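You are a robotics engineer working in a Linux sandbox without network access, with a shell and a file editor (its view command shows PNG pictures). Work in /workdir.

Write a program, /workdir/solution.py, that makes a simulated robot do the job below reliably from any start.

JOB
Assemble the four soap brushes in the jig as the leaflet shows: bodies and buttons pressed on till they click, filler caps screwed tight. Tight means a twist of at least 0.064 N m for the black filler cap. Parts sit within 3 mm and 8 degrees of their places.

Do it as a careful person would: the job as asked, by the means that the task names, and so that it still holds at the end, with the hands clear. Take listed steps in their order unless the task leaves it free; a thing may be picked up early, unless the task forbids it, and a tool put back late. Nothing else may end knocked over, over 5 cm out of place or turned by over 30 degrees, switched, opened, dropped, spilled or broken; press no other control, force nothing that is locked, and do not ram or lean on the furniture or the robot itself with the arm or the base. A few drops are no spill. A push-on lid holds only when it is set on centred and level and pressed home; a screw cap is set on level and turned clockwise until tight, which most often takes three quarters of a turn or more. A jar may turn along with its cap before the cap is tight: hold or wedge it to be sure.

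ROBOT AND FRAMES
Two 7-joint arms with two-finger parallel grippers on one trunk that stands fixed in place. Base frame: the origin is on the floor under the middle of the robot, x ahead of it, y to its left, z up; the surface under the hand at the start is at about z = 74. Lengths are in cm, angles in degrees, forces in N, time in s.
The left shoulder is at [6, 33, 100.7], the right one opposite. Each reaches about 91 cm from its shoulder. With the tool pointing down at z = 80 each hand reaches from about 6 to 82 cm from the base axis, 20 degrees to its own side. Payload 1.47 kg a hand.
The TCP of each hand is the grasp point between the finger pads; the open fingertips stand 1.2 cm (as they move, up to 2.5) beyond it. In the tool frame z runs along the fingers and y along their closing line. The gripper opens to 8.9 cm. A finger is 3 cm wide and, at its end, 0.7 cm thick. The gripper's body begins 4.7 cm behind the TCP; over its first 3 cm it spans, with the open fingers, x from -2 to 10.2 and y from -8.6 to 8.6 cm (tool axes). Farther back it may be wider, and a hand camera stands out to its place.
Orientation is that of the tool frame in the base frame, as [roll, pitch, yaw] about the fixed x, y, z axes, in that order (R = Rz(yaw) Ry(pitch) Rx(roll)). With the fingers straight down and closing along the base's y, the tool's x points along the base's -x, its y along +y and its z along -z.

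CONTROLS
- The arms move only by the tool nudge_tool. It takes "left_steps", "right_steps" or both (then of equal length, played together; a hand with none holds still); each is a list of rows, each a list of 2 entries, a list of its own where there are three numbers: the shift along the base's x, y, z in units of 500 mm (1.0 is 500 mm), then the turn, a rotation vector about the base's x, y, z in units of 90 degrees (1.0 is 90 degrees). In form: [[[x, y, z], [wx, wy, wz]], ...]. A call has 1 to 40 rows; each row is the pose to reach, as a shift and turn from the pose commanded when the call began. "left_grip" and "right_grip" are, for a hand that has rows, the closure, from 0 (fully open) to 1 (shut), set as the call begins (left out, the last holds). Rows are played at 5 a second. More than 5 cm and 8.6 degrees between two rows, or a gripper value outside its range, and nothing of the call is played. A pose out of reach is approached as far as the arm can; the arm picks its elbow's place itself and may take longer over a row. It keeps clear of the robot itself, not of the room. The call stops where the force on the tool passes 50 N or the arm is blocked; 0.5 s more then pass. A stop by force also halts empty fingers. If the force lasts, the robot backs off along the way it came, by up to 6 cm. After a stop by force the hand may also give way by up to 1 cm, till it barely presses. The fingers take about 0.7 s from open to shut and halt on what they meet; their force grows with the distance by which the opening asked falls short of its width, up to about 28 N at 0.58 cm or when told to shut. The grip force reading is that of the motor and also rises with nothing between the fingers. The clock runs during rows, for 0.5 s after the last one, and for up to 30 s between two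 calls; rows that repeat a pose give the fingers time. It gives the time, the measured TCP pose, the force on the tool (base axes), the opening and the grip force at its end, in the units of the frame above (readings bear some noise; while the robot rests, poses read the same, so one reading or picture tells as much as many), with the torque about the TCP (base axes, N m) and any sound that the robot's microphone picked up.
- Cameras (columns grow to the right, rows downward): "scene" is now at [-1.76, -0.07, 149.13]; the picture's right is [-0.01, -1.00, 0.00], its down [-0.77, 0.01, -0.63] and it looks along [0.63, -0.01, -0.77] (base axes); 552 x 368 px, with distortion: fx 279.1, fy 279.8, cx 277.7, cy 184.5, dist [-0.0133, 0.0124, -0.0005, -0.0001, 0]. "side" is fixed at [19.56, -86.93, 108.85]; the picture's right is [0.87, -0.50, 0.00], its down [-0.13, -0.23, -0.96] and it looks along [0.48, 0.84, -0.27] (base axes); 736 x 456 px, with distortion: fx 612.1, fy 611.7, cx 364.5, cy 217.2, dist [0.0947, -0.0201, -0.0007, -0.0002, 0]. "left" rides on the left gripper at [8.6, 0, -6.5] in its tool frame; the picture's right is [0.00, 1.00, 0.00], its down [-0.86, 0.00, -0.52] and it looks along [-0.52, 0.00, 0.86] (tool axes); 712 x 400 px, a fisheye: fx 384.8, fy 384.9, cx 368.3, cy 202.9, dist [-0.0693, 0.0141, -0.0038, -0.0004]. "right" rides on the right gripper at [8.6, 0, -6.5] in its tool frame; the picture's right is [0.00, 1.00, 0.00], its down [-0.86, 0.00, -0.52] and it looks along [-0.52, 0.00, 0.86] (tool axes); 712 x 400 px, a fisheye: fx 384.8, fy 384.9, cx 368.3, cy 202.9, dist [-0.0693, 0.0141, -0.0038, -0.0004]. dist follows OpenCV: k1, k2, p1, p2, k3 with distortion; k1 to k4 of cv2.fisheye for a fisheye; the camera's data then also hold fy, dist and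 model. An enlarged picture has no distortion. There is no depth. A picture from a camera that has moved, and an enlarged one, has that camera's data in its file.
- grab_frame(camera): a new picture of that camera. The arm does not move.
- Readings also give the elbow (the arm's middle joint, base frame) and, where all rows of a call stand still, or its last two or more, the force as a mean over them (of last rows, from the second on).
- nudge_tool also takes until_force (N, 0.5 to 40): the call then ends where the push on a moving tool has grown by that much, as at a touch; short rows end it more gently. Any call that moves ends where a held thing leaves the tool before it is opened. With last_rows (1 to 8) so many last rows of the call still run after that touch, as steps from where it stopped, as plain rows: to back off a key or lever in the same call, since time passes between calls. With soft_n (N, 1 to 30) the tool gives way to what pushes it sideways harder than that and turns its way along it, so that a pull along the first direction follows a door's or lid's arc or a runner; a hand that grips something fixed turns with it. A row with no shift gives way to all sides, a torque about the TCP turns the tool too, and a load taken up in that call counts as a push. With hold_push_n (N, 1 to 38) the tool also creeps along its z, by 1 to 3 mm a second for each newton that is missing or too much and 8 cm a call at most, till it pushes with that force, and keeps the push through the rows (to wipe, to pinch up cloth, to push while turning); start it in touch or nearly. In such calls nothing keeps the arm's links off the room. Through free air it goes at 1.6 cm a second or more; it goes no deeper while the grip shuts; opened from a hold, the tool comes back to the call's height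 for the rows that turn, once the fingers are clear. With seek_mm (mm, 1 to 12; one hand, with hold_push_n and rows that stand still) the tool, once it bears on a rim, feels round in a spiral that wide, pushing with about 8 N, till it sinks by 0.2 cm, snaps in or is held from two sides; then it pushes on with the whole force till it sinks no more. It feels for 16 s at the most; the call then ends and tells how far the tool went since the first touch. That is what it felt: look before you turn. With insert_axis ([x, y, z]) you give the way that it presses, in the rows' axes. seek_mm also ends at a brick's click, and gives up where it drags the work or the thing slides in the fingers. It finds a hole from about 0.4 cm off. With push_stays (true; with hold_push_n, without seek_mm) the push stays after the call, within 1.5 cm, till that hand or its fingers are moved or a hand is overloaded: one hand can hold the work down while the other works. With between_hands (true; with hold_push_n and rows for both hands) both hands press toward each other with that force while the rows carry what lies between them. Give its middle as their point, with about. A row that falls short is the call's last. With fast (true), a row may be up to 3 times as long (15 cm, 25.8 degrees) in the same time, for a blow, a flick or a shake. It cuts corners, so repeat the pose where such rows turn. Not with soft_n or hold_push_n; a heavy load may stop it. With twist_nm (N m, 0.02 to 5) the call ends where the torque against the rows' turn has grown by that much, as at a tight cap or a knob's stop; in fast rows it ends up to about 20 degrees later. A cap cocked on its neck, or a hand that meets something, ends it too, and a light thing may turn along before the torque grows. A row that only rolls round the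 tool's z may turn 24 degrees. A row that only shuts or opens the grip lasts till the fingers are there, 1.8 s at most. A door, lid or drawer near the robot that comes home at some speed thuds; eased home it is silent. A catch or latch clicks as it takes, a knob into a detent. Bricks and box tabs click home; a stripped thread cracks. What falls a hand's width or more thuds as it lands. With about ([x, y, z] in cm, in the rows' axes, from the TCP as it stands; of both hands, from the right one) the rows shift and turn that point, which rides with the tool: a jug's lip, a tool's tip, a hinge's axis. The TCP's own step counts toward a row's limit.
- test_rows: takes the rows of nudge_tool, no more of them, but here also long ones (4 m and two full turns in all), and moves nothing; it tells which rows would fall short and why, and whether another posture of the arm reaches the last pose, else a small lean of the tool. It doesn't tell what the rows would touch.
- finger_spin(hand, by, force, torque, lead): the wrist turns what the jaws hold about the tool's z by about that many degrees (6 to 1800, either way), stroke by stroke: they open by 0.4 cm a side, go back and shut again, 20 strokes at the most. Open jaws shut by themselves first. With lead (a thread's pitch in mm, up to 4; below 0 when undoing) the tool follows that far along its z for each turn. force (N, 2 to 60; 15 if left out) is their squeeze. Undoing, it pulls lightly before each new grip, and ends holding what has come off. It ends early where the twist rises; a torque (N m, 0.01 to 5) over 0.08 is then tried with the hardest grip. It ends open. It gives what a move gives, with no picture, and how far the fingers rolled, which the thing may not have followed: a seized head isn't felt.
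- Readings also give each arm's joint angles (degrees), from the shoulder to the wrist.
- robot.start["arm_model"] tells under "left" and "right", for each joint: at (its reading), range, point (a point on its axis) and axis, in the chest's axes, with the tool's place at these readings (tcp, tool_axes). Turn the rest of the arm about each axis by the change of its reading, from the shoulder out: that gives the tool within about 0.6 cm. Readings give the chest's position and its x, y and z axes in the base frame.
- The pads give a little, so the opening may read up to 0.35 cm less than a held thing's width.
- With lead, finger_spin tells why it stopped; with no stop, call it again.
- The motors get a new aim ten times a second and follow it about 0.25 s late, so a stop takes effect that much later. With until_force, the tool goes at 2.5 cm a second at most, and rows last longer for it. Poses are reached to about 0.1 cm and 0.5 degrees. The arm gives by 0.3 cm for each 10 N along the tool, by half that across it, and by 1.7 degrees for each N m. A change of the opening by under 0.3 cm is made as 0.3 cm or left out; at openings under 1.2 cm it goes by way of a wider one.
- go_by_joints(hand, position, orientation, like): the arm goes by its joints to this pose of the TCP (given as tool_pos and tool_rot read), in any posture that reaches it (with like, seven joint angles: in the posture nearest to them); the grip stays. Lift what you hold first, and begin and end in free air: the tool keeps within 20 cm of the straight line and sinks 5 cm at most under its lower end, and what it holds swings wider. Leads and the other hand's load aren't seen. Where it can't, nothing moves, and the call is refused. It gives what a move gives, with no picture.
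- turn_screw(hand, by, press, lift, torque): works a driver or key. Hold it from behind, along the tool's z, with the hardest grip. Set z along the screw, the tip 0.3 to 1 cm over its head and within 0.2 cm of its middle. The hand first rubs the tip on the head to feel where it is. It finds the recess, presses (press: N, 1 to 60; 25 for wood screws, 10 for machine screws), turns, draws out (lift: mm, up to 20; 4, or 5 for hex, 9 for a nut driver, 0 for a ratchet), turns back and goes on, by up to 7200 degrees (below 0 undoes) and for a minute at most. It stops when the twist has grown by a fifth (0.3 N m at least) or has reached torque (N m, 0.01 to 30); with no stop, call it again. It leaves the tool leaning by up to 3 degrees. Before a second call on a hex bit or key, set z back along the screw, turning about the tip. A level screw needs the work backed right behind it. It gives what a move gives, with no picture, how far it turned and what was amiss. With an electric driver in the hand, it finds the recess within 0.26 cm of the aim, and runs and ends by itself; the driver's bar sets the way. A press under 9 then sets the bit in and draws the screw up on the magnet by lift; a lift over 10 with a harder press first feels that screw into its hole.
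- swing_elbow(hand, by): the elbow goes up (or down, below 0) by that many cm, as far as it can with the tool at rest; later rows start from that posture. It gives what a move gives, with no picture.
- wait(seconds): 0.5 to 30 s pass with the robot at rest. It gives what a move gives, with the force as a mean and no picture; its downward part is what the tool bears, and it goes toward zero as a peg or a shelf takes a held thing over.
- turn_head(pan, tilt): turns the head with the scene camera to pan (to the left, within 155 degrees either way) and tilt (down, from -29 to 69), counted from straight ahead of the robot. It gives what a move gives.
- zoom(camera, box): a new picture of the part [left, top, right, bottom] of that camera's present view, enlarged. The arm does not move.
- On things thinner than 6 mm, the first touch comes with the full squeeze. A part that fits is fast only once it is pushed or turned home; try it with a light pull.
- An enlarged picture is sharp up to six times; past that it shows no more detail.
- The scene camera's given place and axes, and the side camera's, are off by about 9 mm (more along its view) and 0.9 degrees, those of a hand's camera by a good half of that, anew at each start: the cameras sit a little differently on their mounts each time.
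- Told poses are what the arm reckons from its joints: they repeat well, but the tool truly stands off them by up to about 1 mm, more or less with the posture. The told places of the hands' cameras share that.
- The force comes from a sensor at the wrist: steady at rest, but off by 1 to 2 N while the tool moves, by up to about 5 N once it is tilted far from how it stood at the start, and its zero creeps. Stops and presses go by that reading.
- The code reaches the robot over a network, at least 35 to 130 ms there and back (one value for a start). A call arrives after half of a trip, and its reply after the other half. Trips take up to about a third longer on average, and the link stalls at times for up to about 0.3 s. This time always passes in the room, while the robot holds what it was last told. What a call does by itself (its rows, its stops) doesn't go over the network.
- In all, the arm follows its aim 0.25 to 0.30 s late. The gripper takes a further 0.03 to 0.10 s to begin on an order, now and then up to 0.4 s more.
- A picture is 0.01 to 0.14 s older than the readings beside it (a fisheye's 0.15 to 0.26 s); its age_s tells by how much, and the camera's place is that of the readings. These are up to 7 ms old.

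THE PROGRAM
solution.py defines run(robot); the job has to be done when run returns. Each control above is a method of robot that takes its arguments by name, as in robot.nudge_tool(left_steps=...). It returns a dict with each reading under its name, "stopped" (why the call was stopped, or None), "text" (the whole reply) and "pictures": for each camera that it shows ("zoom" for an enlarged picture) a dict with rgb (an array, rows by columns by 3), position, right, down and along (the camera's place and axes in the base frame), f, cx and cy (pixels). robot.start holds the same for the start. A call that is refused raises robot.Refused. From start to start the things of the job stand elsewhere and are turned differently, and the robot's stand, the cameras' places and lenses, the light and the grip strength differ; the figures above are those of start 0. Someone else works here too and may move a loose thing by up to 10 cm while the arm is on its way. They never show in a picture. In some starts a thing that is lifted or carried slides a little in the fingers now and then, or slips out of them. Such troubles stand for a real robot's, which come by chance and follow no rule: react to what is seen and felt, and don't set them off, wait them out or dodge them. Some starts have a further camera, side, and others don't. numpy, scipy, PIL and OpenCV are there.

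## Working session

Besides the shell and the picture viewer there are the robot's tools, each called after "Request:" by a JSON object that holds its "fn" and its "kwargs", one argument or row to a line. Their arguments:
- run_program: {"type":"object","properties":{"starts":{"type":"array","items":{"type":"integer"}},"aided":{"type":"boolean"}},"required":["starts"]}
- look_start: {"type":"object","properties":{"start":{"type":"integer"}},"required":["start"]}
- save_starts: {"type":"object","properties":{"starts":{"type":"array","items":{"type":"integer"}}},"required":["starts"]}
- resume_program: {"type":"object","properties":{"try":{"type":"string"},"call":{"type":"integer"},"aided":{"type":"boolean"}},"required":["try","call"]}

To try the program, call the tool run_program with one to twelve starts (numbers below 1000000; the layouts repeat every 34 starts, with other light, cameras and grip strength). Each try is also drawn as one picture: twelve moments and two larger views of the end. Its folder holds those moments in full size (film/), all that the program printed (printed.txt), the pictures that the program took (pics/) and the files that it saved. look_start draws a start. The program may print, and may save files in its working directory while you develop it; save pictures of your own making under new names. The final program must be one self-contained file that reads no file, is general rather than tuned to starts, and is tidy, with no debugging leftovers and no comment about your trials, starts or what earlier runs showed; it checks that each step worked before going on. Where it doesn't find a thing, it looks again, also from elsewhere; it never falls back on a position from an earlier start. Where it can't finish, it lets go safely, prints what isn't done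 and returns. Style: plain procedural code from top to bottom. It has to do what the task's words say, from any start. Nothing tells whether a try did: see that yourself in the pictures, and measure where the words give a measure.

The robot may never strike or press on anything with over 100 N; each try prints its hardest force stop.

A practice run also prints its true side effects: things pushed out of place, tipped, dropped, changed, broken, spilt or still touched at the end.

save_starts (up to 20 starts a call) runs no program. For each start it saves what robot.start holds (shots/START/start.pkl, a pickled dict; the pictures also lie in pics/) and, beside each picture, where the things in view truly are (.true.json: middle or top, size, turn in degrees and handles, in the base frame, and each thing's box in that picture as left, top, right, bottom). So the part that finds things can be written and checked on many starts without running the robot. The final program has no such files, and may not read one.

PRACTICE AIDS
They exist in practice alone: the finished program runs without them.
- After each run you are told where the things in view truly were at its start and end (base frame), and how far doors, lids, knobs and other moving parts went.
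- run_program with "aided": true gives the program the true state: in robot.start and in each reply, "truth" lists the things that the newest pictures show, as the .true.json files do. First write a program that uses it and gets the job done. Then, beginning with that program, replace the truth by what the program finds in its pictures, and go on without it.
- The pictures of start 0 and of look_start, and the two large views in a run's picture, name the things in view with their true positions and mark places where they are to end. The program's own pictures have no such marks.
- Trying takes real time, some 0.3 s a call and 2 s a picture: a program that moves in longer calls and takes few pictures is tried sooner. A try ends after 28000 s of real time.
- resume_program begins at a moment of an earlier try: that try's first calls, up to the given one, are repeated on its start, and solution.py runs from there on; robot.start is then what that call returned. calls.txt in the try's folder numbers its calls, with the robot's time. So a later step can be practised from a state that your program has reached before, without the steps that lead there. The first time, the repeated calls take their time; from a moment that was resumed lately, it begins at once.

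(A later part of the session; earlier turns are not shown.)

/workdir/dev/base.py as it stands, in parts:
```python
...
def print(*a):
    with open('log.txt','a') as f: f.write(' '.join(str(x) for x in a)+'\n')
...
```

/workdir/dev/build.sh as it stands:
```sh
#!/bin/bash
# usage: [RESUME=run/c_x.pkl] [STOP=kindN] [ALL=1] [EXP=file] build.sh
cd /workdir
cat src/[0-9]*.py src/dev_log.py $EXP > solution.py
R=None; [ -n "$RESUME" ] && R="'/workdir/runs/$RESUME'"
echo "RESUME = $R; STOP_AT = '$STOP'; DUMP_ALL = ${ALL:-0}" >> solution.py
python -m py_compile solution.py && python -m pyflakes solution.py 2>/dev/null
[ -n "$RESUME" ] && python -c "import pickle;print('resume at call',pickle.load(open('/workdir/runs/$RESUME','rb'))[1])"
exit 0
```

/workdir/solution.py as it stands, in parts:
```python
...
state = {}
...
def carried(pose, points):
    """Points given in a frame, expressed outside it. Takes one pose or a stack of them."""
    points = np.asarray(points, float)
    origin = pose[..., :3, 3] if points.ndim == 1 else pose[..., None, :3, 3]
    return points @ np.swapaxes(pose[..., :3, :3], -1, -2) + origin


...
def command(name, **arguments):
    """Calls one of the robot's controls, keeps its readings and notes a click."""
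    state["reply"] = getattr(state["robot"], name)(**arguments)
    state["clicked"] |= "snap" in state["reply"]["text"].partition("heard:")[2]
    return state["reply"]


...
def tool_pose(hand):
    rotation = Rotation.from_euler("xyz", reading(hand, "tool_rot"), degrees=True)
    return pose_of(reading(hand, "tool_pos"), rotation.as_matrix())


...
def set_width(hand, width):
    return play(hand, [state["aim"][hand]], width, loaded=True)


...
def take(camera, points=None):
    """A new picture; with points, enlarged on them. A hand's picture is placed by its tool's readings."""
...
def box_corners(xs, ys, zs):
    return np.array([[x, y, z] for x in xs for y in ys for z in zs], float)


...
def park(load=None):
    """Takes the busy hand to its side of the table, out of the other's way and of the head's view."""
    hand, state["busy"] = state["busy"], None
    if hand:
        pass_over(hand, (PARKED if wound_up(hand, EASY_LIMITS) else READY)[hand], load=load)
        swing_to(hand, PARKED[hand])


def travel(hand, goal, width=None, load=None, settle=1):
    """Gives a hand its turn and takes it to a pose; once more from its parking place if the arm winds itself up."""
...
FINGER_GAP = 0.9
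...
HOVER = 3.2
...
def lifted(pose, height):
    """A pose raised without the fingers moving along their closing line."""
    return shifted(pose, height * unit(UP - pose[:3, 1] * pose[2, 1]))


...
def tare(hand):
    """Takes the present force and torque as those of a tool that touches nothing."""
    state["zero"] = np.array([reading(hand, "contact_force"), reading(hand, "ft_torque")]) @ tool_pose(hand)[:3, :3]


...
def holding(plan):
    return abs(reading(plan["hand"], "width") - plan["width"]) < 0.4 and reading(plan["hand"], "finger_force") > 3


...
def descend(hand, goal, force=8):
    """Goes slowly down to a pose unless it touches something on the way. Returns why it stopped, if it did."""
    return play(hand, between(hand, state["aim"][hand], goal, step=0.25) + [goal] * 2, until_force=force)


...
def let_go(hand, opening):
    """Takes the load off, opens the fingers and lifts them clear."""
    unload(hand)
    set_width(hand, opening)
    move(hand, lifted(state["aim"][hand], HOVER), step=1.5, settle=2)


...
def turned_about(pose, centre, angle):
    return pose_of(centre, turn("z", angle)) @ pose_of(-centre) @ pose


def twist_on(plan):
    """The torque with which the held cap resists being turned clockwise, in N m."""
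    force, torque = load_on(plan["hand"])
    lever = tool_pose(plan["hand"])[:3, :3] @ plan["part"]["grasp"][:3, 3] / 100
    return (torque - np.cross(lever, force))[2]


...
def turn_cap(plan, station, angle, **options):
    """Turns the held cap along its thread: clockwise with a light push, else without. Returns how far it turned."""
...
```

```bash
cd /workdir && cat dev/solution_final_030.py > dev/solution_twistcheck.py && cat >> dev/solution_twistcheck.py <<'EOF'


_job, _screw_on, _caps = run, screw_on, []


def screw_on(plan, station):
    done = _screw_on(plan, station)
    if done:
        _caps.append((station, dict(plan, part=dict(plan["part"])), tool_pose(plan["hand"]),
                      state["turned"][station], twist_on(plan)))
    return done


def run(robot):
    _job(robot)
    print("JOB OVER at", state["reply"]["clock"])
    take("scene", carried(state["bench"], box_corners((-8, 18), (-16, 16), (0, 6))))
    for station, plan, pose, turned, twist in _caps:
        hand = plan["hand"]
        goal = turned_about(pose, carried(pose, plan["part"]["grasp"][:3, 3]), 10)
        travel(hand, lifted(goal, HOVER), width=plan["width"] + FINGER_GAP, settle=2)
        tare(hand)
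        descend(hand, goal, 6)
        command("wait", seconds=1)
        tare(hand)
        set_width(hand, 0)
        curve, angle = [], 0.0
        for _ in range(16):
            angle += turn_cap(plan, station, 1.0)
            command("wait", seconds=0.6)
            curve.append((angle, twist_on(plan)))
            if curve[-1][1] > 0.3:
                break
        print("CAP %d held %s job: %.0f deg %.3f Nm | recheck:" % (station, holding(plan), turned, twist),
              " ".join("%.1f:%.2f" % c for c in curve))
        let_go(hand, plan["width"] + FINGER_GAP)
    park()
EOF
grep -n -A12 "^def take" dev/solution_twistcheck.py | head -30; grep -n "clock" dev/solution_final_030.py src/*.py dev/build.sh | head -5; cp dev/solution_twistcheck.py solution.py && python -m py_compile solution.py && echo "TEMP twist-check build in place"
```

```text
251:def take(camera, points=None):
252-    """A new picture; with points, enlarged on them. A hand's picture is placed by its tool's readings."""
253-    robot, lens = state["robot"], state["lens"][camera]
254-    told = tool_pose(camera) @ CAMERA_MOUNT if camera in HANDS else lens["told"]
255-    if points is None:
256-        picture = robot.grab_frame(camera=camera)["pictures"][camera]
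257-    else:
258-        pixels = project(dict(lens, pose=told @ state["mount_error"][camera]), points)
259-        size = np.array(lens["image"].shape[1::-1])
260-        low = np.clip(pixels.min(0), 0, size - 40)
261-        high = np.clip(pixels.max(0), low + 40, size)
262-        picture = robot.zoom(camera=camera, box=[int(value) for value in (*low, *high)])["pictures"]["zoom"]
263-    if camera in HANDS:
--
892:def taken(part, middles):
893-    """Whether other parts of the same colour are known to be at these places."""
894-    others = [middle_of(other) + along * other["pose"][:3, 0] for other in state["parts"]
895-              if other["measured"] and other["colour"] == part["colour"] and other is not part
896-              for along in (range(-7, 8) if other["kind"] == "body" else [0])]
897-    gaps = KDTree(np.reshape(others, (-1, 3))).query(middles, distance_upper_bound=2)[0]
898-    return gaps < (1.8 if part["kind"] == "pad" else 0.9)
899-
900-
901-def judge_fit(views, part, model, pose):
902-    """The merit of a pose and the share of its edges that match. Each view may be a little off.
903-
904-    The ends of a lying part are hard to tell apart, so it counts which way it was known to point.
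dev/solution_final_030.py:1803:    """The torque with which the held cap resists being turned clockwise, in N m."""
dev/solution_final_030.py:1810:    """Turns the hand clockwise about the cap's axis while shifting it. Returns how far it turned."""
dev/solution_final_030.py:1819:    """Turns the held cap along its thread: clockwise with a light push, else without. Returns how far it turned."""
dev/solution_final_030.py:1833:    """Opens the fingers, turns them clockwise round the cap and shuts them on it where it should now be."""
src/65_seat.py:156:    """The torque with which the held cap resists being turned clockwise, in N m."""
TEMP twist-check build in place
```

Request:
{"fn": "run_program", "kwargs": {
  "starts": [265,299,333,241,275,309,239,240,244,247,250,254],
  "aided": false
}}

```text
start 265: the program ran to its end; ended at 1908 s after 1261 calls; force stops 0; side effects: none; picture: runs/032_start265/film.png
truly, at the start (base frame, cm): green bristle pad middle [80.5, -26.6, 76.2], turned 138.0 degrees; pump plunger middle [72.5, -15.0, 76.1], turned -90.0 degrees; blue bristle pad middle [87.3, 1.5, 75.3], turned 102.0 degrees; pump plunger middle [49.7, -9.1, 75.2], turned 117.0 degrees; pink bristle pad middle [77.7, -34.7, 76.2], turned 70.0 degrees; pump plunger middle [51.6, -29.0, 75.2], turned -144.0 degrees; yellow bristle pad middle [78.5, -20.8, 76.2], turned -90.0 degrees; pump plunger middle [65.3, -32.9, 76.1], turned 43.0 degrees; green brush body middle [71.3, 35.7, 76.3], turned -90.0 degrees; orange button middle [63.4, -20.7, 75.5], turned -9.0 degrees; black filler cap middle [68.3, -22.3, 75.6], turned 116.0 degrees; blue brush body middle [63.1, 22.8, 76.3], turned -93.0 degrees; orange button middle [55.5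, -13.9, 74.6], turned 155.0 degrees; black filler cap middle [49.1, -16.3, 74.7], turned 123.0 degrees; pink brush body middle [69.2, 44.4, 76.3], turned -92.0 degrees; orange button middle [67.8, -26.6, 75.5], turned -90.0 degrees
truly, at the end (base frame, cm): green bristle pad middle [66.1, 14.5, 77.4], turned 89.0 degrees; pump plunger middle [66.1, 8.0, 79.9], turned -76.0 degrees; blue bristle pad middle [66.0, 8.0, 77.4], turned 89.0 degrees; pump plunger middle [66.2, 14.6, 79.9], turned 151.0 degrees; pink bristle pad middle [65.9, 1.3, 77.4], turned 90.0 degrees; pump plunger middle [65.9, -5.2, 79.9], turned -118.0 degrees; yellow bristle pad middle [65.9, -5.3, 77.4], turned -91.0 degrees; pump plunger middle [66.0, 1.3, 79.9], turned 71.0 degrees; green brush body middle [71.5, 14.4, 79.6], turned -91.0 degrees; orange button middle [66.0, 8.0, 80.9], turned 2.0 degrees; black filler cap middle [77.2, 7.7, 81.0], turned -173.0 degrees; blue brush body middle [71.3, 7.8, 79.6], turned -91.0 degrees; orange button middle [66.1, 14.5, 80.9], turned -176.0 degrees; black filler cap middle [77.3, 14.3, 81.0], turned -159.0 degrees; pink brush body middle [71.3, 1.2, 79.6], turned -91.0 degrees; orange button middle [65.9, 1.3, 80.9], turned -92.0 degrees
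JOB OVER at 1721.8
CAP 0 held True job: 723 deg 0.301 Nm | recheck: 0.6:0.14 1.8:0.15 2.5:0.17 3.7:0.22 4.4:0.24 5.2:0.26 6.2:0.29 7.2:0.30
CAP 1 held True job: 722 deg 0.244 Nm | recheck: 0.5:0.26 1.3:0.20 2.2:0.20 2.9:0.21 4.0:0.23 5.3:0.19 6.1:0.20 7.0:0.20 8.3:0.22 9.2:0.19 10.1:0.18 10.8:0.19 12.2:0.22 13.0:0.20 14.1:0.19 14.9:0.20
CAP 2 held True job: 734 deg 0.160 Nm | recheck: 0.6:0.05 1.2:0.14 2.5:0.17 3.2:0.18 4.4:0.22 5.1:0.15 6.1:0.16 7.2:0.14 8.1:0.18 9.0:0.20 10.0:0.24 10.9:0.25 11.9:0.26 12.7:0.28 13.6:0.25 14.7:0.27
CAP 3 held True job: 726 deg 0.201 Nm | recheck: 0.7:0.16 1.5:0.17 2.5:0.20 3.4:0.17 4.1:0.15 5.4:0.18 6.2:0.17 7.5:0.19 8.2:0.18 9.1:0.22 9.9:0.25 11.0:0.27 12.1:0.28 13.0:0.30 14.1:0.29 14.9:0.30

start 299: the program ran to its end; ended at 1745 s after 1156 calls; force stops 0; side effects: none; picture: runs/032_start299/film.png
truly, at the start (base frame, cm): green bristle pad middle [80.5, -26.6, 76.2], turned 138.0 degrees; pump plunger middle [72.5, -15.0, 76.1], turned -90.0 degrees; blue bristle pad middle [87.3, 1.5, 75.3], turned 102.0 degrees; pump plunger middle [49.7, -9.1, 75.2], turned 117.0 degrees; pink bristle pad middle [77.7, -34.7, 76.2], turned 70.0 degrees; pump plunger middle [51.6, -29.0, 75.2], turned -144.0 degrees; yellow bristle pad middle [78.5, -20.8, 76.2], turned -90.0 degrees; pump plunger middle [65.3, -32.9, 76.1], turned 43.0 degrees; green brush body middle [71.4, 35.7, 76.3], turned -90.0 degrees; orange button middle [63.4, -20.7, 75.5], turned -9.0 degrees; black filler cap middle [68.3, -22.3, 75.6], turned 116.0 degrees; blue brush body middle [63.1, 22.7, 76.3], turned -93.0 degrees; orange button middle [55.5, -13.9, 74.6], turned 155.0 degrees; black filler cap middle [49.1, -16.3,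 74.7], turned 123.0 degrees; pink brush body middle [69.2, 44.3, 76.3], turned -92.0 degrees; orange button middle [67.8, -26.6, 75.5], turned -90.0 degrees
truly, at the end (base frame, cm): green bristle pad middle [66.3, 14.5, 77.4], turned 89.0 degrees; pump plunger middle [66.2, -5.3, 79.9], turned -79.0 degrees; blue bristle pad middle [66.1, 7.9, 77.4], turned 89.0 degrees; pump plunger middle [66.3, 14.5, 79.9], turned 153.0 degrees; pink bristle pad middle [66.2, 1.3, 77.4], turned 89.0 degrees; pump plunger middle [66.3, 1.4, 79.9], turned -119.0 degrees; yellow bristle pad middle [66.2, -5.3, 77.4], turned -91.0 degrees; pump plunger middle [66.2, 8.0, 79.9], turned 74.0 degrees; green brush body middle [71.6, 14.4, 79.6], turned -91.0 degrees; orange button middle [66.1, 7.9, 80.9], turned 12.0 degrees; black filler cap middle [77.3, 7.7, 81.0], turned -179.0 degrees; blue brush body middle [71.5, 7.8, 79.6], turned -91.0 degrees; orange button middle [66.2, 14.5, 80.9], turned 179.0 degrees; black filler cap middle [77.4, 14.3, 81.0], turned -160.0 degrees; pink brush body middle [71.6, 1.2, 79.6], turned -91.0 degrees; orange button middle [66.2, 1.3, 80.9], turned -84.0 degrees
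JOB OVER at 1618.0
CAP 0 held True job: 721 deg 0.189 Nm | recheck: 0.6:0.20 1.6:0.17 2.7:0.18 3.7:0.19 4.7:0.21 5.3:0.23 6.4:0.26 7.2:0.26 8.4:0.27 9.4:0.31
CAP 1 held True job: 722 deg 0.279 Nm | recheck: 0.6:0.22 1.1:0.28 1.9:0.30
CAP 2 held True job: 722 deg 0.202 Nm | recheck: 0.7:0.21 1.9:0.30
CAP 3 held True job: 716 deg 0.162 Nm | recheck: 0.8:0.10 1.6:0.11 2.7:0.11 3.4:0.11 4.5:0.11 5.1:0.21 6.2:0.21 7.0:0.24 8.2:0.21 9.1:0.18 10.2:0.19 11.3:0.18 12.0:0.17 13.2:0.19 14.2:0.18 15.3:0.18

start 333: the program ran to its end; ended at 1794 s after 1228 calls; force stops 0; side effects: none; picture: runs/032_start333/film.png
truly, at the start (base frame, cm): green bristle pad middle [80.5, -26.6, 76.2], turned 138.0 degrees; pump plunger middle [72.5, -15.0, 76.1], turned -90.0 degrees; blue bristle pad middle [87.3, 1.5, 75.3], turned 102.0 degrees; pump plunger middle [49.7, -9.1, 75.2], turned 117.0 degrees; pink bristle pad middle [77.7, -34.7, 76.2], turned 70.0 degrees; pump plunger middle [51.6, -29.0, 75.2], turned -144.0 degrees; yellow bristle pad middle [78.5, -20.8, 76.2], turned -90.0 degrees; pump plunger middle [65.3, -32.9, 76.1], turned 43.0 degrees; green brush body middle [71.4, 35.7, 76.3], turned -90.0 degrees; orange button middle [63.4, -20.7, 75.5], turned -9.0 degrees; black filler cap middle [68.3, -22.3, 75.6], turned 116.0 degrees; blue brush body middle [63.1, 22.7, 76.3], turned -93.0 degrees; orange button middle [55.5, -13.9, 74.6], turned 155.0 degrees; black filler cap middle [49.1, -16.3, 74.7], turned 123.0 degrees; pink brush body middle [69.2, 44.3, 76.3], turned -92.0 degrees; orange button middle [67.8, -26.6, 75.5], turned -90.0 degrees
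truly, at the end (base frame, cm): green bristle pad middle [66.3, 14.5, 77.4], turned 89.0 degrees; pump plunger middle [66.1, 7.8, 79.9], turned -73.0 degrees; blue bristle pad middle [66.0, 7.9, 77.4], turned 89.0 degrees; pump plunger middle [66.3, 14.5, 79.9], turned 138.0 degrees; pink bristle pad middle [66.2, 1.2, 77.4], turned 89.0 degrees; pump plunger middle [66.2, 1.2, 79.9], turned -120.0 degrees; yellow bristle pad middle [66.2, -5.3, 77.4], turned -91.0 degrees; pump plunger middle [66.3, -5.3, 79.9], turned 67.0 degrees; green brush body middle [71.6, 14.4, 79.6], turned -91.0 degrees; orange button middle [66.0, 7.9, 80.9], turned 14.0 degrees; black filler cap middle [77.2, 7.6, 81.0], turned -173.0 degrees; blue brush body middle [71.3, 7.8, 79.6], turned -91.0 degrees; orange button middle [66.3, 14.5, 80.9], turned -175.0 degrees; black filler cap middle [77.4, 14.2, 81.0], turned -154.0 degrees; pink brush body middle [71.5, 1.2, 79.6], turned -91.0 degrees; orange button middle [66.2, 1.2, 80.9], turned -86.0 degrees
JOB OVER at 1624.0
CAP 0 held True job: 721 deg 0.211 Nm | recheck: 0.5:0.23 1.5:0.26 2.4:0.29 3.1:0.31
CAP 1 held True job: 720 deg 0.183 Nm | recheck: 0.6:0.25 1.5:0.24 3.0:0.19 3.6:0.19 5.0:0.21 5.9:0.22 7.0:0.19 7.6:0.19 8.8:0.18 9.9:0.20 11.0:0.14 11.8:0.19 12.4:0.22 13.7:0.12 14.7:0.20 15.5:0.19
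CAP 2 held True job: 725 deg 0.264 Nm | recheck: 0.5:0.24 1.3:0.28 2.3:0.28 3.3:0.30 4.3:0.29 5.3:0.28 6.2:0.26 7.3:0.26 8.4:0.26 9.0:0.23 10.1:0.23 11.2:0.19 12.1:0.22 13.0:0.23 14.1:0.21 15.1:0.21
CAP 3 held True job: 723 deg 0.251 Nm | recheck: 0.8:0.17 1.9:0.17 2.6:0.17 3.9:0.19 4.6:0.16 5.9:0.17 6.6:0.18 7.9:0.16 8.7:0.17 9.7:0.16 10.8:0.15 11.5:0.19 12.8:0.20 13.5:0.20 14.4:0.24 15.4:0.26

start 241: the program ran to its end; ended at 2031 s after 1310 calls; force stops 0; side effects: none; picture: runs/032_start241/film.png
truly, at the start (base frame, cm): green bristle pad middle [76.8, -28.8, 75.8], turned -102.0 degrees; pump plunger middle [58.0, 0.0, 75.2], turned 21.0 degrees; blue bristle pad middle [87.9, -4.9, 75.3], turned -46.0 degrees; pump plunger middle [73.6, -13.2, 76.1], turned 119.0 degrees; pink bristle pad middle [77.5, -15.6, 76.2], turned 3.0 degrees; pump plunger middle [50.7, 1.0, 75.2], turned -15.0 degrees; yellow bristle pad middle [84.9, -21.5, 75.8], turned -94.0 degrees; pump plunger middle [67.4, -25.3, 76.1], turned -90.0 degrees; green brush body middle [71.3, 45.7, 76.3], turned -90.0 degrees; orange button middle [67.8, -5.0, 75.5], turned -90.0 degrees; black filler cap middle [58.9, -3.8, 75.2], turned -1.0 degrees; blue brush body middle [71.3, 33.7, 76.3], turned -90.0 degrees; orange button middle [68.9, -12.0, 75.5], turned 26.0 degrees; black filler cap middle [54.2, -7.4, 74.7], turned 35.0 degrees; pink brush body middle [71.3, 51.7, 76.3], turned -90.0 degrees; orange button middle [58.3, -12.8, 74.6], turned 90.0 degrees
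truly, at the end (base frame, cm): green bristle pad middle [66.2, 24.5, 77.4], turned -92.0 degrees; pump plunger middle [66.3, 17.9, 79.9], turned 70.0 degrees; blue bristle pad middle [66.2, 18.0, 77.4], turned -91.0 degrees; pump plunger middle [66.2, 4.8, 79.9], turned 125.0 degrees; pink bristle pad middle [66.2, 11.3, 77.4], turned 88.0 degrees; pump plunger middle [66.2, 24.5, 79.9], turned 11.0 degrees; yellow bristle pad middle [66.1, 4.8, 77.4], turned -92.0 degrees; pump plunger middle [66.3, 11.3, 79.9], turned -75.0 degrees; green brush body middle [71.5, 24.4, 79.6], turned -91.0 degrees; orange button middle [66.2, 18.0, 80.9], turned -80.0 degrees; black filler cap middle [77.4, 11.1, 81.0], turned 179.0 degrees; blue brush body middle [71.5, 17.9, 79.6], turned -91.0 degrees; orange button middle [66.1, 4.8, 80.9], turned 31.0 degrees; black filler cap middle [77.4, 24.3, 81.0], turned 122.0 degrees; pink brush body middle [71.6, 11.3, 79.6], turned -91.0 degrees; orange button middle [66.2, 24.5, 80.9], turned 72.0 degrees
JOB OVER at 1856.2
CAP 0 held True job: 722 deg 0.181 Nm | recheck: 0.6:0.28 1.6:0.27 2.7:0.28 3.7:0.28 4.7:0.28 5.7:0.26 6.7:0.26 7.8:0.23 8.7:0.23 9.8:0.22 10.9:0.20 11.6:0.19 12.7:0.18 13.7:0.17 14.7:0.18 15.4:0.18
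CAP 1 held True job: 720 deg 0.218 Nm | recheck: 0.8:0.12 1.6:0.25 2.5:0.25 3.6:0.27 4.3:0.27 5.3:0.28 6.3:0.28 7.4:0.28 8.4:0.28 9.4:0.28 10.4:0.26 11.5:0.24 12.5:0.23 13.4:0.24 14.5:0.22 15.6:0.20
CAP 2 held True job: 721 deg 0.190 Nm | recheck: 0.5:0.27 1.3:0.27 2.3:0.27 3.4:0.27 4.2:0.36
CAP 3 held True job: 723 deg 0.219 Nm | recheck: 0.6:0.24 1.5:0.27 2.5:0.27 3.3:0.27 4.4:0.25 5.4:0.27 6.5:0.24 7.7:0.21 8.7:0.21 9.8:0.20 10.8:0.17 12.0:0.22 12.7:0.20 13.8:0.19 14.9:0.17 15.7:0.20

start 275: the program ran to its end; ended at 1962 s after 1283 calls; force stops 0; side effects: none; picture: runs/032_start275/film.png
truly, at the start (base frame, cm): green bristle pad middle [76.8, -28.8, 75.8], turned -102.0 degrees; pump plunger middle [58.0, 0.0, 75.2], turned 21.0 degrees; blue bristle pad middle [87.9, -4.9, 75.3], turned -46.0 degrees; pump plunger middle [73.6, -13.2, 76.1], turned 119.0 degrees; pink bristle pad middle [77.5, -15.6, 76.2], turned 3.0 degrees; pump plunger middle [50.7, 1.0, 75.2], turned -15.0 degrees; yellow bristle pad middle [84.9, -21.5, 75.8], turned -94.0 degrees; pump plunger middle [67.4, -25.3, 76.1], turned -90.0 degrees; green brush body middle [71.3, 45.7, 76.3], turned -90.0 degrees; orange button middle [67.8, -5.0, 75.5], turned -90.0 degrees; black filler cap middle [58.9, -3.8, 75.2], turned -1.0 degrees; blue brush body middle [71.3, 33.7, 76.3], turned -90.0 degrees; orange button middle [68.9, -12.0, 75.5], turned 26.0 degrees; black filler cap middle [54.2, -7.4, 74.7], turned 35.0 degrees; pink brush body middle [71.3, 51.7, 76.3], turned -90.0 degrees; orange button middle [58.3, -12.8, 74.6], turned 90.0 degrees
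truly, at the end (base frame, cm): green bristle pad middle [66.1, 24.6, 77.4], turned -90.0 degrees; pump plunger middle [66.2, 17.9, 79.9], turned 62.0 degrees; blue bristle pad middle [66.2, 17.9, 77.4], turned -90.0 degrees; pump plunger middle [66.3, 11.4, 79.9], turned 133.0 degrees; pink bristle pad middle [66.2, 11.4, 77.4], turned 89.0 degrees; pump plunger middle [66.2, 24.6, 79.9], turned 44.0 degrees; yellow bristle pad middle [66.2, 4.8, 77.4], turned -91.0 degrees; pump plunger middle [66.3, 4.9, 79.9], turned -67.0 degrees; green brush body middle [71.5, 24.6, 79.6], turned -90.0 degrees; orange button middle [66.1, 24.6, 80.9], turned -52.0 degrees; black filler cap middle [77.4, 11.2, 81.0], turned -179.0 degrees; blue brush body middle [71.5, 17.8, 79.6], turned -91.0 degrees; orange button middle [66.2, 4.8, 80.9], turned 41.0 degrees; black filler cap middle [77.4, 17.8, 81.0], turned 107.0 degrees; pink brush body middle [71.6, 11.3, 79.6], turned -91.0 degrees; orange button middle [66.2, 17.9, 80.9], turned 110.0 degrees
JOB OVER at 1820.8
CAP 0 held True job: 720 deg 0.194 Nm | recheck: 0.7:0.16 1.3:0.22 2.4:0.22 3.5:0.21 4.4:0.18 5.5:0.18 6.2:0.18 7.3:0.17 8.0:0.18 9.2:0.16 9.8:0.17 10.9:0.18 11.9:0.17 13.0:0.16 13.7:0.18 14.8:0.16
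CAP 1 held True job: 724 deg 0.245 Nm | recheck: 0.8:0.15 1.2:0.26 2.2:0.26 3.5:0.29 4.5:0.26 5.6:0.25 6.6:0.24 7.5:0.24 8.4:0.22 9.5:0.22 10.5:0.22 11.6:0.19 12.3:0.18 13.6:0.19 14.5:0.18 15.6:0.18
CAP 2 held True job: 721 deg 0.294 Nm | recheck: 0.8:0.08 1.5:0.28 2.5:0.30 3.6:0.32
CAP 3 held True job: 722 deg 0.263 Nm | recheck: 0.9:0.25 1.3:0.30

start 309: the program ran to its end; ended at 2072 s after 1333 calls; force stops 0; side effects: none; picture: runs/032_start309/film.png
truly, at the start (base frame, cm): green bristle pad middle [76.8, -28.8, 75.8], turned -102.0 degrees; pump plunger middle [58.0, 0.0, 75.2], turned 21.0 degrees; blue bristle pad middle [87.9, -4.9, 75.3], turned -46.0 degrees; pump plunger middle [73.6, -13.2, 76.1], turned 119.0 degrees; pink bristle pad middle [77.5, -15.6, 76.2], turned 3.0 degrees; pump plunger middle [50.7, 1.0, 75.2], turned -15.0 degrees; yellow bristle pad middle [84.9, -21.5, 75.8], turned -94.0 degrees; pump plunger middle [67.4, -25.3, 76.1], turned -90.0 degrees; green brush body middle [71.3, 45.7, 76.3], turned -90.0 degrees; orange button middle [67.8, -5.0, 75.5], turned -90.0 degrees; black filler cap middle [58.9, -3.8, 75.2], turned -1.0 degrees; blue brush body middle [71.3, 33.7, 76.3], turned -90.0 degrees; orange button middle [68.9, -12.0, 75.5], turned 26.0 degrees; black filler cap middle [54.2, -7.4, 74.7], turned 35.0 degrees; pink brush body middle [71.3, 51.7, 76.3], turned -90.0 degrees; orange button middle [58.3, -12.8, 74.6], turned 90.0 degrees
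truly, at the end (base frame, cm): green bristle pad middle [66.3, 24.5, 77.4], turned -91.0 degrees; pump plunger middle [66.1, 17.9, 79.9], turned 67.0 degrees; blue bristle pad middle [66.1, 17.9, 77.4], turned -91.0 degrees; pump plunger middle [66.3, 4.7, 79.9], turned 138.0 degrees; pink bristle pad middle [66.1, 11.2, 77.4], turned 89.0 degrees; pump plunger middle [66.4, 24.5, 79.9], turned -5.0 degrees; yellow bristle pad middle [66.2, 4.7, 77.4], turned -91.0 degrees; pump plunger middle [66.2, 11.1, 79.9], turned -66.0 degrees; green brush body middle [71.6, 24.4, 79.6], turned -91.0 degrees; orange button middle [66.3, 24.5, 80.9], turned -82.0 degrees; black filler cap middle [77.3, 11.1, 81.0], turned 29.0 degrees; blue brush body middle [71.4, 17.8, 79.6], turned -91.0 degrees; orange button middle [66.2, 4.7, 80.9], turned 125.0 degrees; black filler cap middle [77.5, 24.3, 81.0], turned 117.0 degrees; pink brush body middle [71.5, 11.1, 79.6], turned -90.0 degrees; orange button middle [66.1, 17.9, 80.9], turned 52.0 degrees
JOB OVER at 1930.5
CAP 0 held True job: 719 deg 0.312 Nm | recheck: 0.6:0.23 1.7:0.27 2.6:0.30 3.5:0.29 4.5:0.31
CAP 1 held True job: 722 deg 0.221 Nm | recheck: 1.0:0.02 1.5:0.24 2.6:0.23 3.8:0.22 4.8:0.22 5.8:0.20 6.8:0.19 8.0:0.18 8.7:0.18 9.8:0.17 11.0:0.18 11.6:0.18 12.7:0.18 13.8:0.18 14.7:0.18 15.8:0.18
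CAP 2 held True job: 720 deg 0.340 Nm | recheck: 0.5:0.13 1.3:0.29 2.2:0.32
CAP 3 held True job: 725 deg 0.169 Nm | recheck: 0.6:0.15 1.6:0.18 2.3:0.19 3.4:0.18 4.5:0.15 5.2:0.16 6.4:0.17 7.2:0.14 8.1:0.12 9.3:0.16 10.4:0.17 11.2:0.16 12.4:0.17 13.4:0.17 14.0:0.18 14.9:0.20

start 239: the program ran to its end; ended at 1742 s after 1173 calls; force stops 0; side effects: none; picture: runs/032_start239/film.png
truly, at the start (base frame, cm): green bristle pad middle [73.5, -36.6, 76.2], turned -90.0 degrees; pump plunger middle [69.6, -27.2, 76.1], turned 127.0 degrees; blue bristle pad middle [79.6, -24.5, 75.8], turned -1.0 degrees; pump plunger middle [57.5, -21.8, 76.1], turned -153.0 degrees; pink bristle pad middle [77.2, -46.8, 76.2], turned -65.0 degrees; pump plunger middle [64.0, -21.7, 76.1], turned -130.0 degrees; yellow bristle pad middle [79.2, -30.9, 76.0], turned 128.0 degrees; pump plunger middle [69.2, -49.0, 75.2], turned 93.0 degrees; green brush body middle [66.3, 25.7, 76.3], turned -90.0 degrees; orange button middle [57.1, -31.3, 75.5], turned 83.0 degrees; black filler cap middle [43.3, -28.8, 74.7], turned -74.0 degrees; blue brush body middle [66.3, 13.7, 76.3], turned -90.0 degrees; orange button middle [62.8, -30.8, 75.5], turned -90.0 degrees; black filler cap middle [51.3, -22.5, 74.7], turned 105.0 degrees; pink brush body middle [66.3, 31.7, 76.3], turned -90.0 degrees; orange button middle [51.5, -31.2, 74.6], turned 108.0 degrees
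truly, at the end (base frame, cm): green bristle pad middle [61.0, 4.6, 77.4], turned -91.0 degrees; pump plunger middle [61.1, 4.5, 79.9], turned 147.0 degrees; blue bristle pad middle [61.2, -2.1, 77.4], turned 89.0 degrees; pump plunger middle [61.1, -8.6, 79.9], turned -123.0 degrees; pink bristle pad middle [61.1, -8.6, 77.4], turned -91.0 degrees; pump plunger middle [61.2, -15.3, 79.9], turned -120.0 degrees; yellow bristle pad middle [61.1, -15.3, 77.4], turned 89.0 degrees; pump plunger middle [61.3, -2.0, 79.9], turned 131.0 degrees; green brush body middle [66.4, 4.5, 79.6], turned -91.0 degrees; orange button middle [61.2, -2.1, 80.9], turned 106.0 degrees; black filler cap middle [72.3, -8.9, 81.0], turned -23.0 degrees; blue brush body middle [66.5, -2.2, 79.6], turned -91.0 degrees; orange button middle [61.1, -8.6, 80.9], turned -59.0 degrees; black filler cap middle [72.2, 4.3, 81.0], turned 162.0 degrees; pink brush body middle [66.4, -8.8, 79.6], turned -91.0 degrees; orange button middle [61.0, 4.6, 80.9], turned 135.0 degrees
JOB OVER at 1607.0
CAP 0 held True job: 724 deg 0.262 Nm | recheck: 0.5:0.25 1.5:0.30 2.5:0.29 3.5:0.30 4.5:0.31
CAP 1 held True job: 723 deg 0.187 Nm | recheck: 0.6:0.20 1.8:0.25 2.9:0.25 3.7:0.23 4.8:0.24 6.0:0.21 6.6:0.21 8.0:0.11 8.8:0.13 9.9:0.17 10.6:0.17 11.8:0.19 12.4:0.20 13.7:0.21 14.7:0.21 15.5:0.24
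CAP 2 held True job: 724 deg 0.292 Nm | recheck: 0.7:0.16 1.8:0.13 3.0:0.19 3.7:0.21 4.9:0.23 5.5:0.23 6.6:0.27 7.6:0.29 8.6:0.31
CAP 3 held True job: 724 deg 0.242 Nm | recheck: 0.6:0.23 1.2:0.29 2.2:0.30 3.2:0.29 4.2:0.31

start 240: the program ran to its end; ended at 1790 s after 1175 calls; force stops 0; side effects: none; picture: runs/032_start240/film.png
truly, at the start (base frame, cm): green bristle pad middle [75.7, -34.4, 76.2], turned 162.0 degrees; pump plunger middle [63.6, -33.8, 76.1], turned -139.0 degrees; blue bristle pad middle [82.2, 6.4, 75.3], turned -45.0 degrees; pump plunger middle [70.3, -17.7, 76.1], turned -66.0 degrees; pink bristle pad middle [79.9, -25.9, 75.8], turned -27.0 degrees; pump plunger middle [59.1, -17.2, 76.1], turned 147.0 degrees; yellow bristle pad middle [79.5, -43.3, 75.8], turned -179.0 degrees; pump plunger middle [58.3, -41.8, 76.1], turned 155.0 degrees; green brush body middle [66.3, 30.7, 76.3], turned -90.0 degrees; orange button middle [38.2, -26.9, 74.6], turned -180.0 degrees; black filler cap middle [44.5, -19.3, 74.7], turned 90.0 degrees; blue brush body middle [66.3, 18.7, 76.3], turned -90.0 degrees; orange button middle [52.6, -17.3, 74.6], turned -105.0 degrees; black filler cap middle [62.5, -21.8, 75.6], turned -60.0 degrees; pink brush body middle [59.0, 40.2, 76.3], turned 98.0 degrees; orange button middle [62.4, -27.2, 75.5], turned 91.0 degrees
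truly, at the end (base frame, cm): green bristle pad middle [61.1, 9.6, 77.4], turned 88.0 degrees; pump plunger middle [61.0, -3.5, 79.9], turned -112.0 degrees; blue bristle pad middle [61.1, 3.0, 77.4], turned -91.0 degrees; pump plunger middle [61.0, -10.1, 79.9], turned -72.0 degrees; pink bristle pad middle [61.0, -3.6, 77.4], turned 88.0 degrees; pump plunger middle [61.2, 9.6, 79.9], turned 173.0 degrees; yellow bristle pad middle [61.0, -10.2, 77.4], turned -92.0 degrees; pump plunger middle [61.2, 3.0, 79.9], turned -168.0 degrees; green brush body middle [66.4, 9.5, 79.6], turned -91.0 degrees; orange button middle [61.0, -10.2, 80.9], turned -173.0 degrees; black filler cap middle [72.3, 9.4, 81.0], turned 140.0 degrees; blue brush body middle [66.5, 2.9, 79.6], turned -91.0 degrees; orange button middle [61.0, -3.6, 80.9], turned -81.0 degrees; black filler cap middle [72.3, 2.8, 81.0], turned 7.0 degrees; pink brush body middle [66.3, -3.7, 79.6], turned -91.0 degrees; orange button middle [61.1, 9.6, 80.9], turned 133.0 degrees
JOB OVER at 1624.2
CAP 0 held True job: 724 deg 0.291 Nm | recheck: 0.8:0.13 1.3:0.30 2.2:0.30 3.3:0.27 4.4:0.29 5.4:0.29 6.5:0.29 7.6:0.28 8.2:0.29 9.2:0.30 10.2:0.29 11.2:0.29 12.2:0.27 13.2:0.26 14.3:0.25 15.3:0.24
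CAP 1 held True job: 722 deg 0.181 Nm | recheck: 0.7:0.19 1.7:0.25 2.4:0.28 3.3:0.30
CAP 2 held True job: 724 deg 0.169 Nm | recheck: 0.7:0.17 1.7:0.17 2.8:0.17 3.4:0.17 4.6:0.18 5.8:0.18 6.5:0.17 7.7:0.14 8.5:0.17 9.5:0.17 10.3:0.20 11.0:0.22 12.1:0.25 13.1:0.27 14.1:0.28 15.0:0.30
CAP 3 held True job: 722 deg 0.173 Nm | recheck: 0.6:0.19 1.3:0.25 2.3:0.28 3.3:0.29 4.4:0.28 5.4:0.27 6.4:0.28 7.4:0.26 8.5:0.24 9.5:0.24 10.7:0.22 11.5:0.22 12.6:0.21 13.2:0.19 14.3:0.18 15.5:0.17

start 244: the program ran to its end; ended at 1775 s after 1105 calls; force stops 0; side effects: none; picture: runs/032_start244/film.png
truly, at the start (base frame, cm): green bristle pad middle [71.1, -34.9, 76.2], turned -31.0 degrees; pump plunger middle [62.0, -29.4, 76.1], turned -39.0 degrees; blue bristle pad middle [77.5, -16.6, 75.3], turned 71.0 degrees; pump plunger middle [44.6, -14.7, 75.2], turned -176.0 degrees; pink bristle pad middle [73.6, -43.4, 75.9], turned 142.0 degrees; pump plunger middle [62.2, -22.9, 76.1], turned 9.0 degrees; yellow bristle pad middle [67.6, -28.1, 76.2], turned -2.0 degrees; pump plunger middle [65.5, -40.3, 76.1], turned -19.0 degrees; green brush body middle [61.3, 30.7, 76.3], turned -90.0 degrees; orange button middle [57.8, -20.0, 75.5], turned -90.0 degrees; black filler cap middle [47.5, -18.9, 74.7], turned -1.0 degrees; blue brush body middle [61.3, 18.7, 76.3], turned -90.0 degrees; orange button middle [40.8, -18.0, 74.6], turned -3.0 degrees; black filler cap middle [49.9, -26.4, 75.6], turned 169.0 degrees; pink brush body middle [61.3, 36.7, 76.3], turned -90.0 degrees; orange button middle [54.4, -25.8, 75.5], turned 53.0 degrees
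truly, at the end (base frame, cm): green bristle pad middle [56.0, 9.6, 77.4], turned -91.0 degrees; pump plunger middle [56.3, -3.6, 79.9], turned -19.0 degrees; blue bristle pad middle [56.1, 3.0, 77.4], turned 89.0 degrees; pump plunger middle [56.2, -10.3, 79.9], turned -166.0 degrees; pink bristle pad middle [56.2, -3.6, 77.4], turned -91.0 degrees; pump plunger middle [56.1, 9.6, 79.9], turned 38.0 degrees; yellow bristle pad middle [56.2, -10.2, 77.4], turned -92.0 degrees; pump plunger middle [56.2, 3.0, 79.9], turned 23.0 degrees; green brush body middle [61.4, 9.5, 79.6], turned -91.0 degrees; orange button middle [56.1, 3.0, 80.9], turned -78.0 degrees; black filler cap middle [67.2, 9.4, 81.0], turned 17.0 degrees; blue brush body middle [61.5, 3.0, 79.6], turned -90.0 degrees; orange button middle [56.2, -10.2, 80.9], turned -2.0 degrees; black filler cap middle [67.4, -3.8, 81.0], turned -113.0 degrees; pink brush body middle [61.6, -3.7, 79.6], turned -91.0 degrees; orange button middle [56.0, 9.6, 80.9], turned 90.0 degrees
JOB OVER at 1627.4
CAP 0 held True job: 721 deg 0.184 Nm | recheck: 0.6:0.21 1.9:0.20 2.5:0.20 3.6:0.19 4.3:0.20 5.5:0.18 6.5:0.18 7.5:0.17 8.6:0.19 9.3:0.19 10.3:0.18 11.0:0.18 12.3:0.15 13.0:0.18 14.1:0.22 15.1:0.25
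CAP 1 held True job: 722 deg 0.170 Nm | recheck: 0.3:0.09 1.5:0.16 2.3:0.18 3.3:0.16 4.4:0.15 5.5:0.15 6.1:0.15 7.3:0.20 8.2:0.22 9.1:0.24 10.3:0.26 11.0:0.29 12.0:0.31
CAP 2 held True job: 723 deg 0.290 Nm | recheck: 0.5:0.13 1.6:0.16 2.3:0.18 3.3:0.23 4.4:0.26 5.2:0.28 6.2:0.30
CAP 3 held True job: 721 deg 0.261 Nm | recheck: 0.8:0.14 1.3:0.29 2.2:0.31

start 247: the program ran to its end; ended at 1721 s after 1167 calls; force stops 0; side effects: none; picture: runs/032_start247/film.png
truly, at the start (base frame, cm): green bristle pad middle [68.5, -31.6, 76.2], turned -90.0 degrees; pump plunger middle [61.7, -33.6, 76.1], turned 101.0 degrees; blue bristle pad middle [76.1, 4.6, 75.3], turned 55.0 degrees; pump plunger middle [48.9, -34.8, 75.2], turned -9.0 degrees; pink bristle pad middle [67.3, -36.3, 76.2], turned 85.0 degrees; pump plunger middle [62.3, -17.3, 76.1], turned -152.0 degrees; yellow bristle pad middle [68.5, -25.8, 76.2], turned -90.0 degrees; pump plunger middle [45.2, -39.1, 75.2], turned -81.0 degrees; green brush body middle [65.5, 30.8, 76.3], turned -92.0 degrees; orange button middle [57.8, -20.0, 75.5], turned -90.0 degrees; black filler cap middle [56.2, -24.9, 75.6], turned -145.0 degrees; blue brush body middle [61.4, 18.7, 76.3], turned -90.0 degrees; orange button middle [51.2, -25.8, 75.5], turned -35.0 degrees; black filler cap middle [40.5, -21.4, 74.7], turned 80.0 degrees; pink brush body middle [61.4, 36.7, 76.3], turned -90.0 degrees; orange button middle [56.9, -30.2, 75.5], turned -66.0 degrees
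truly, at the end (base frame, cm): green bristle pad middle [56.2, 9.6, 77.4], turned -91.0 degrees; pump plunger middle [56.2, 3.0, 79.9], turned 130.0 degrees; blue bristle pad middle [56.1, 3.0, 77.4], turned 89.0 degrees; pump plunger middle [56.3, -10.3, 79.9], turned 79.0 degrees; pink bristle pad middle [56.2, -3.6, 77.4], turned 89.0 degrees; pump plunger middle [56.2, 9.7, 79.9], turned -120.0 degrees; yellow bristle pad middle [56.2, -10.2, 77.4], turned -91.0 degrees; pump plunger middle [56.3, -3.6, 79.9], turned -38.0 degrees; green brush body middle [61.5, 9.5, 79.6], turned -91.0 degrees; orange button middle [56.1, 3.0, 80.9], turned -73.0 degrees; black filler cap middle [67.3, 9.4, 81.0], turned -65.0 degrees; blue brush body middle [61.4, 2.9, 79.6], turned -91.0 degrees; orange button middle [56.2, -10.2, 80.9], turned -21.0 degrees; black filler cap middle [67.4, -3.9, 81.0], turned 132.0 degrees; pink brush body middle [61.6, -3.7, 79.6], turned -91.0 degrees; orange button middle [56.2, -3.6, 80.9], turned -44.0 degrees
JOB OVER at 1563.2
CAP 0 held True job: 723 deg 0.290 Nm | recheck: 0.7:0.14 1.7:0.17 2.7:0.15 3.8:0.17 4.6:0.20 5.7:0.25 6.4:0.27 7.3:0.29 8.3:0.28 9.4:0.30 10.4:0.28 11.4:0.29 12.4:0.28 13.4:0.29 14.4:0.29 15.4:0.29
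CAP 1 held True job: 723 deg 0.280 Nm | recheck: 0.7:0.27 1.3:0.28 2.3:0.29 3.2:0.29 4.2:0.30 5.3:0.30 6.2:0.30 7.2:0.29 7.9:0.29 8.9:0.29 9.9:0.28 10.9:0.25 12.0:0.25 13.0:0.24 13.8:0.24 14.9:0.21
CAP 2 held True job: 723 deg 0.220 Nm | recheck: 0.7:0.16 1.4:0.17 2.6:0.18 3.6:0.18 4.6:0.18 5.6:0.19 6.2:0.19 7.5:0.17 8.5:0.17 9.5:0.17 10.4:0.21 11.5:0.23 12.2:0.26 13.2:0.28 14.1:0.30
CAP 3 held True job: 723 deg 0.310 Nm | recheck: 0.6:0.23 1.3:0.28 2.2:0.30 3.2:0.31

start 250: the program ran to its end; ended at 1983 s after 1331 calls; force stops 0; side effects: none; picture: runs/032_start250/film.png
truly, at the start (base frame, cm): green bristle pad middle [84.6, -28.6, 75.8], turned 34.0 degrees; pump plunger middle [64.5, -20.0, 76.1], turned -148.0 degrees; blue bristle pad middle [86.8, -2.3, 75.3], turned 63.0 degrees; pump plunger middle [69.5, -6.1, 76.1], turned -35.0 degrees; pink bristle pad middle [76.8, -25.9, 76.2], turned 95.0 degrees; pump plunger middle [72.9, -13.9, 76.1], turned 47.0 degrees; yellow bristle pad middle [83.1, -20.0, 76.2], turned -25.0 degrees; pump plunger middle [55.8, -31.7, 75.2], turned -34.0 degrees; green brush body middle [71.3, 45.7, 76.3], turned -90.0 degrees; orange button middle [44.5, -13.9, 74.6], turned 33.0 degrees; black filler cap middle [61.6, -9.4, 75.6], turned 138.0 degrees; blue brush body middle [71.3, 33.7, 76.3], turned -90.0 degrees; orange button middle [68.2, -15.6, 75.5], turned -139.0 degrees; black filler cap middle [49.7, -3.2, 74.7], turned -20.0 degrees; pink brush body middle [71.3, 51.7, 76.3], turned -90.0 degrees; orange button middle [58.4, -15.2, 74.6], turned -73.0 degrees
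truly, at the end (base frame, cm): green bristle pad middle [66.3, 24.5, 77.4], turned 89.0 degrees; pump plunger middle [66.0, 11.3, 79.9], turned -135.0 degrees; blue bristle pad middle [66.2, 17.9, 77.4], turned 89.0 degrees; pump plunger middle [66.3, 24.5, 79.9], turned -15.0 degrees; pink bristle pad middle [66.0, 11.3, 77.4], turned 89.0 degrees; pump plunger middle [66.2, 17.9, 79.9], turned 73.0 degrees; yellow bristle pad middle [66.1, 4.7, 77.4], turned 88.0 degrees; pump plunger middle [66.1, 4.7, 79.9], turned -13.0 degrees; green brush body middle [71.6, 24.4, 79.6], turned -91.0 degrees; orange button middle [66.3, 24.5, 80.9], turned 77.0 degrees; black filler cap middle [77.5, 24.3, 81.0], turned -140.0 degrees; blue brush body middle [71.5, 17.8, 79.6], turned -91.0 degrees; orange button middle [66.0, 11.3, 80.9], turned -128.0 degrees; black filler cap middle [77.4, 17.7, 81.0], turned 50.0 degrees; pink brush body middle [71.4, 11.2, 79.6], turned -91.0 degrees; orange button middle [66.0, 4.7, 80.9], turned -39.0 degrees
JOB OVER at 1801.0
CAP 0 held True job: 723 deg 0.292 Nm | recheck: 0.5:0.21 1.5:0.25 2.5:0.29 3.4:0.29 4.3:0.28 5.4:0.26 6.4:0.29 7.4:0.29 8.4:0.29 9.4:0.29 10.5:0.30
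CAP 1 held True job: 723 deg 0.259 Nm | recheck: 0.6:0.18 1.9:0.20 2.5:0.20 3.8:0.18 5.0:0.17 5.7:0.17 6.8:0.20 7.5:0.21 8.5:0.23 9.5:0.27 10.7:0.26 11.5:0.30 12.5:0.29 13.6:0.30 14.9:0.29 15.7:0.30
CAP 2 held True job: 722 deg 0.173 Nm | recheck: 0.6:0.21 1.6:0.22 2.7:0.20 3.8:0.20 4.7:0.19 5.9:0.13 6.8:0.17 7.5:0.15 8.7:0.21 9.4:0.20 10.5:0.22 11.5:0.21 12.6:0.20 13.3:0.23 14.5:0.22 15.5:0.21
CAP 3 held True job: 734 deg 0.181 Nm | recheck: 0.5:0.17 1.5:0.12 2.3:0.15 3.4:0.17 4.5:0.18 5.2:0.20 6.5:0.19 7.4:0.18 8.1:0.20 9.3:0.21 10.3:0.22 11.3:0.22 12.1:0.23 12.9:0.26 14.1:0.25 14.9:0.24

start 254: the program ran to its end; ended at 1595 s after 1089 calls; force stops 0; side effects: none; picture: runs/032_start254/film.png
truly, at the start (base frame, cm): green bristle pad middle [71.2, -47.1, 76.2], turned -122.0 degrees; pump plunger middle [67.6, -27.3, 76.1], turned -87.0 degrees; blue bristle pad middle [82.6, -7.0, 75.3], turned 40.0 degrees; pump plunger middle [67.1, -38.1, 76.1], turned -168.0 degrees; pink bristle pad middle [79.3, -46.7, 75.9], turned 85.0 degrees; pump plunger middle [47.3, -38.4, 75.2], turned 60.0 degrees; yellow bristle pad middle [73.5, -30.8, 76.2], turned -90.0 degrees; pump plunger middle [57.3, -47.2, 76.1], turned -112.0 degrees; green brush body middle [66.4, 25.7, 76.3], turned -90.0 degrees; orange button middle [57.3, -27.1, 75.5], turned -10.0 degrees; black filler cap middle [43.5, -26.6, 74.7], turned -177.0 degrees; blue brush body middle [66.4, 13.7, 76.3], turned -90.0 degrees; orange button middle [58.3, -23.0, 75.5], turned -149.0 degrees; black filler cap middle [53.3, -23.4, 74.7], turned -180.0 degrees; pink brush body middle [60.6, 32.8, 76.3], turned -73.0 degrees; orange button middle [56.4, -36.8, 75.5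], turned 89.0 degrees
truly, at the end (base frame, cm): green bristle pad middle [61.3, 4.6, 77.4], turned -90.0 degrees; pump plunger middle [61.1, -8.6, 79.9], turned -69.0 degrees; blue bristle pad middle [61.2, -2.1, 77.4], turned 88.0 degrees; pump plunger middle [61.4, 4.6, 79.9], turned -132.0 degrees; pink bristle pad middle [61.1, -8.6, 77.4], turned 89.0 degrees; pump plunger middle [61.1, -15.3, 79.9], turned 85.0 degrees; yellow bristle pad middle [61.0, -15.2, 77.4], turned -91.0 degrees; pump plunger middle [61.2, -2.0, 79.9], turned -65.0 degrees; green brush body middle [66.6, 4.5, 79.6], turned -91.0 degrees; orange button middle [61.1, -8.6, 80.9], turned -34.0 degrees; black filler cap middle [72.3, -8.8, 81.0], turned -123.0 degrees; blue brush body middle [66.5, -2.2, 79.6], turned -91.0 degrees; orange button middle [61.0, -15.2, 80.9], turned 166.0 degrees; black filler cap middle [72.2, -15.5, 81.0], turned -118.0 degrees; pink brush body middle [66.4, -8.7, 79.6], turned -91.0 degrees; orange button middle [61.2, -2.1, 80.9], turned 128.0 degrees
JOB OVER at 1464.2
CAP 0 held True job: 711 deg 0.172 Nm | recheck: 0.8:0.08 1.7:0.08 2.6:0.09 3.7:0.10 4.5:0.12 5.7:0.09 6.5:0.09 7.6:0.09 8.4:0.08 9.5:0.10 10.2:0.12 11.5:0.14 12.2:0.15 13.3:0.15 14.4:0.15 15.4:0.16
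CAP 1 held True job: 723 deg 0.191 Nm | recheck: 0.6:0.16 1.6:0.18 2.6:0.18 3.6:0.19 4.5:0.19 5.7:0.19 6.3:0.19 7.2:0.20 8.4:0.18 9.6:0.17 10.5:0.16 11.5:0.20 12.4:0.22 13.5:0.26 14.3:0.25 15.3:0.27
CAP 2 held True job: 724 deg 0.281 Nm | recheck: 0.6:0.18 1.4:0.30
CAP 3 held True job: 722 deg 0.242 Nm | recheck: 0.4:0.20 1.4:0.30 2.1:0.28 3.1:0.30
```

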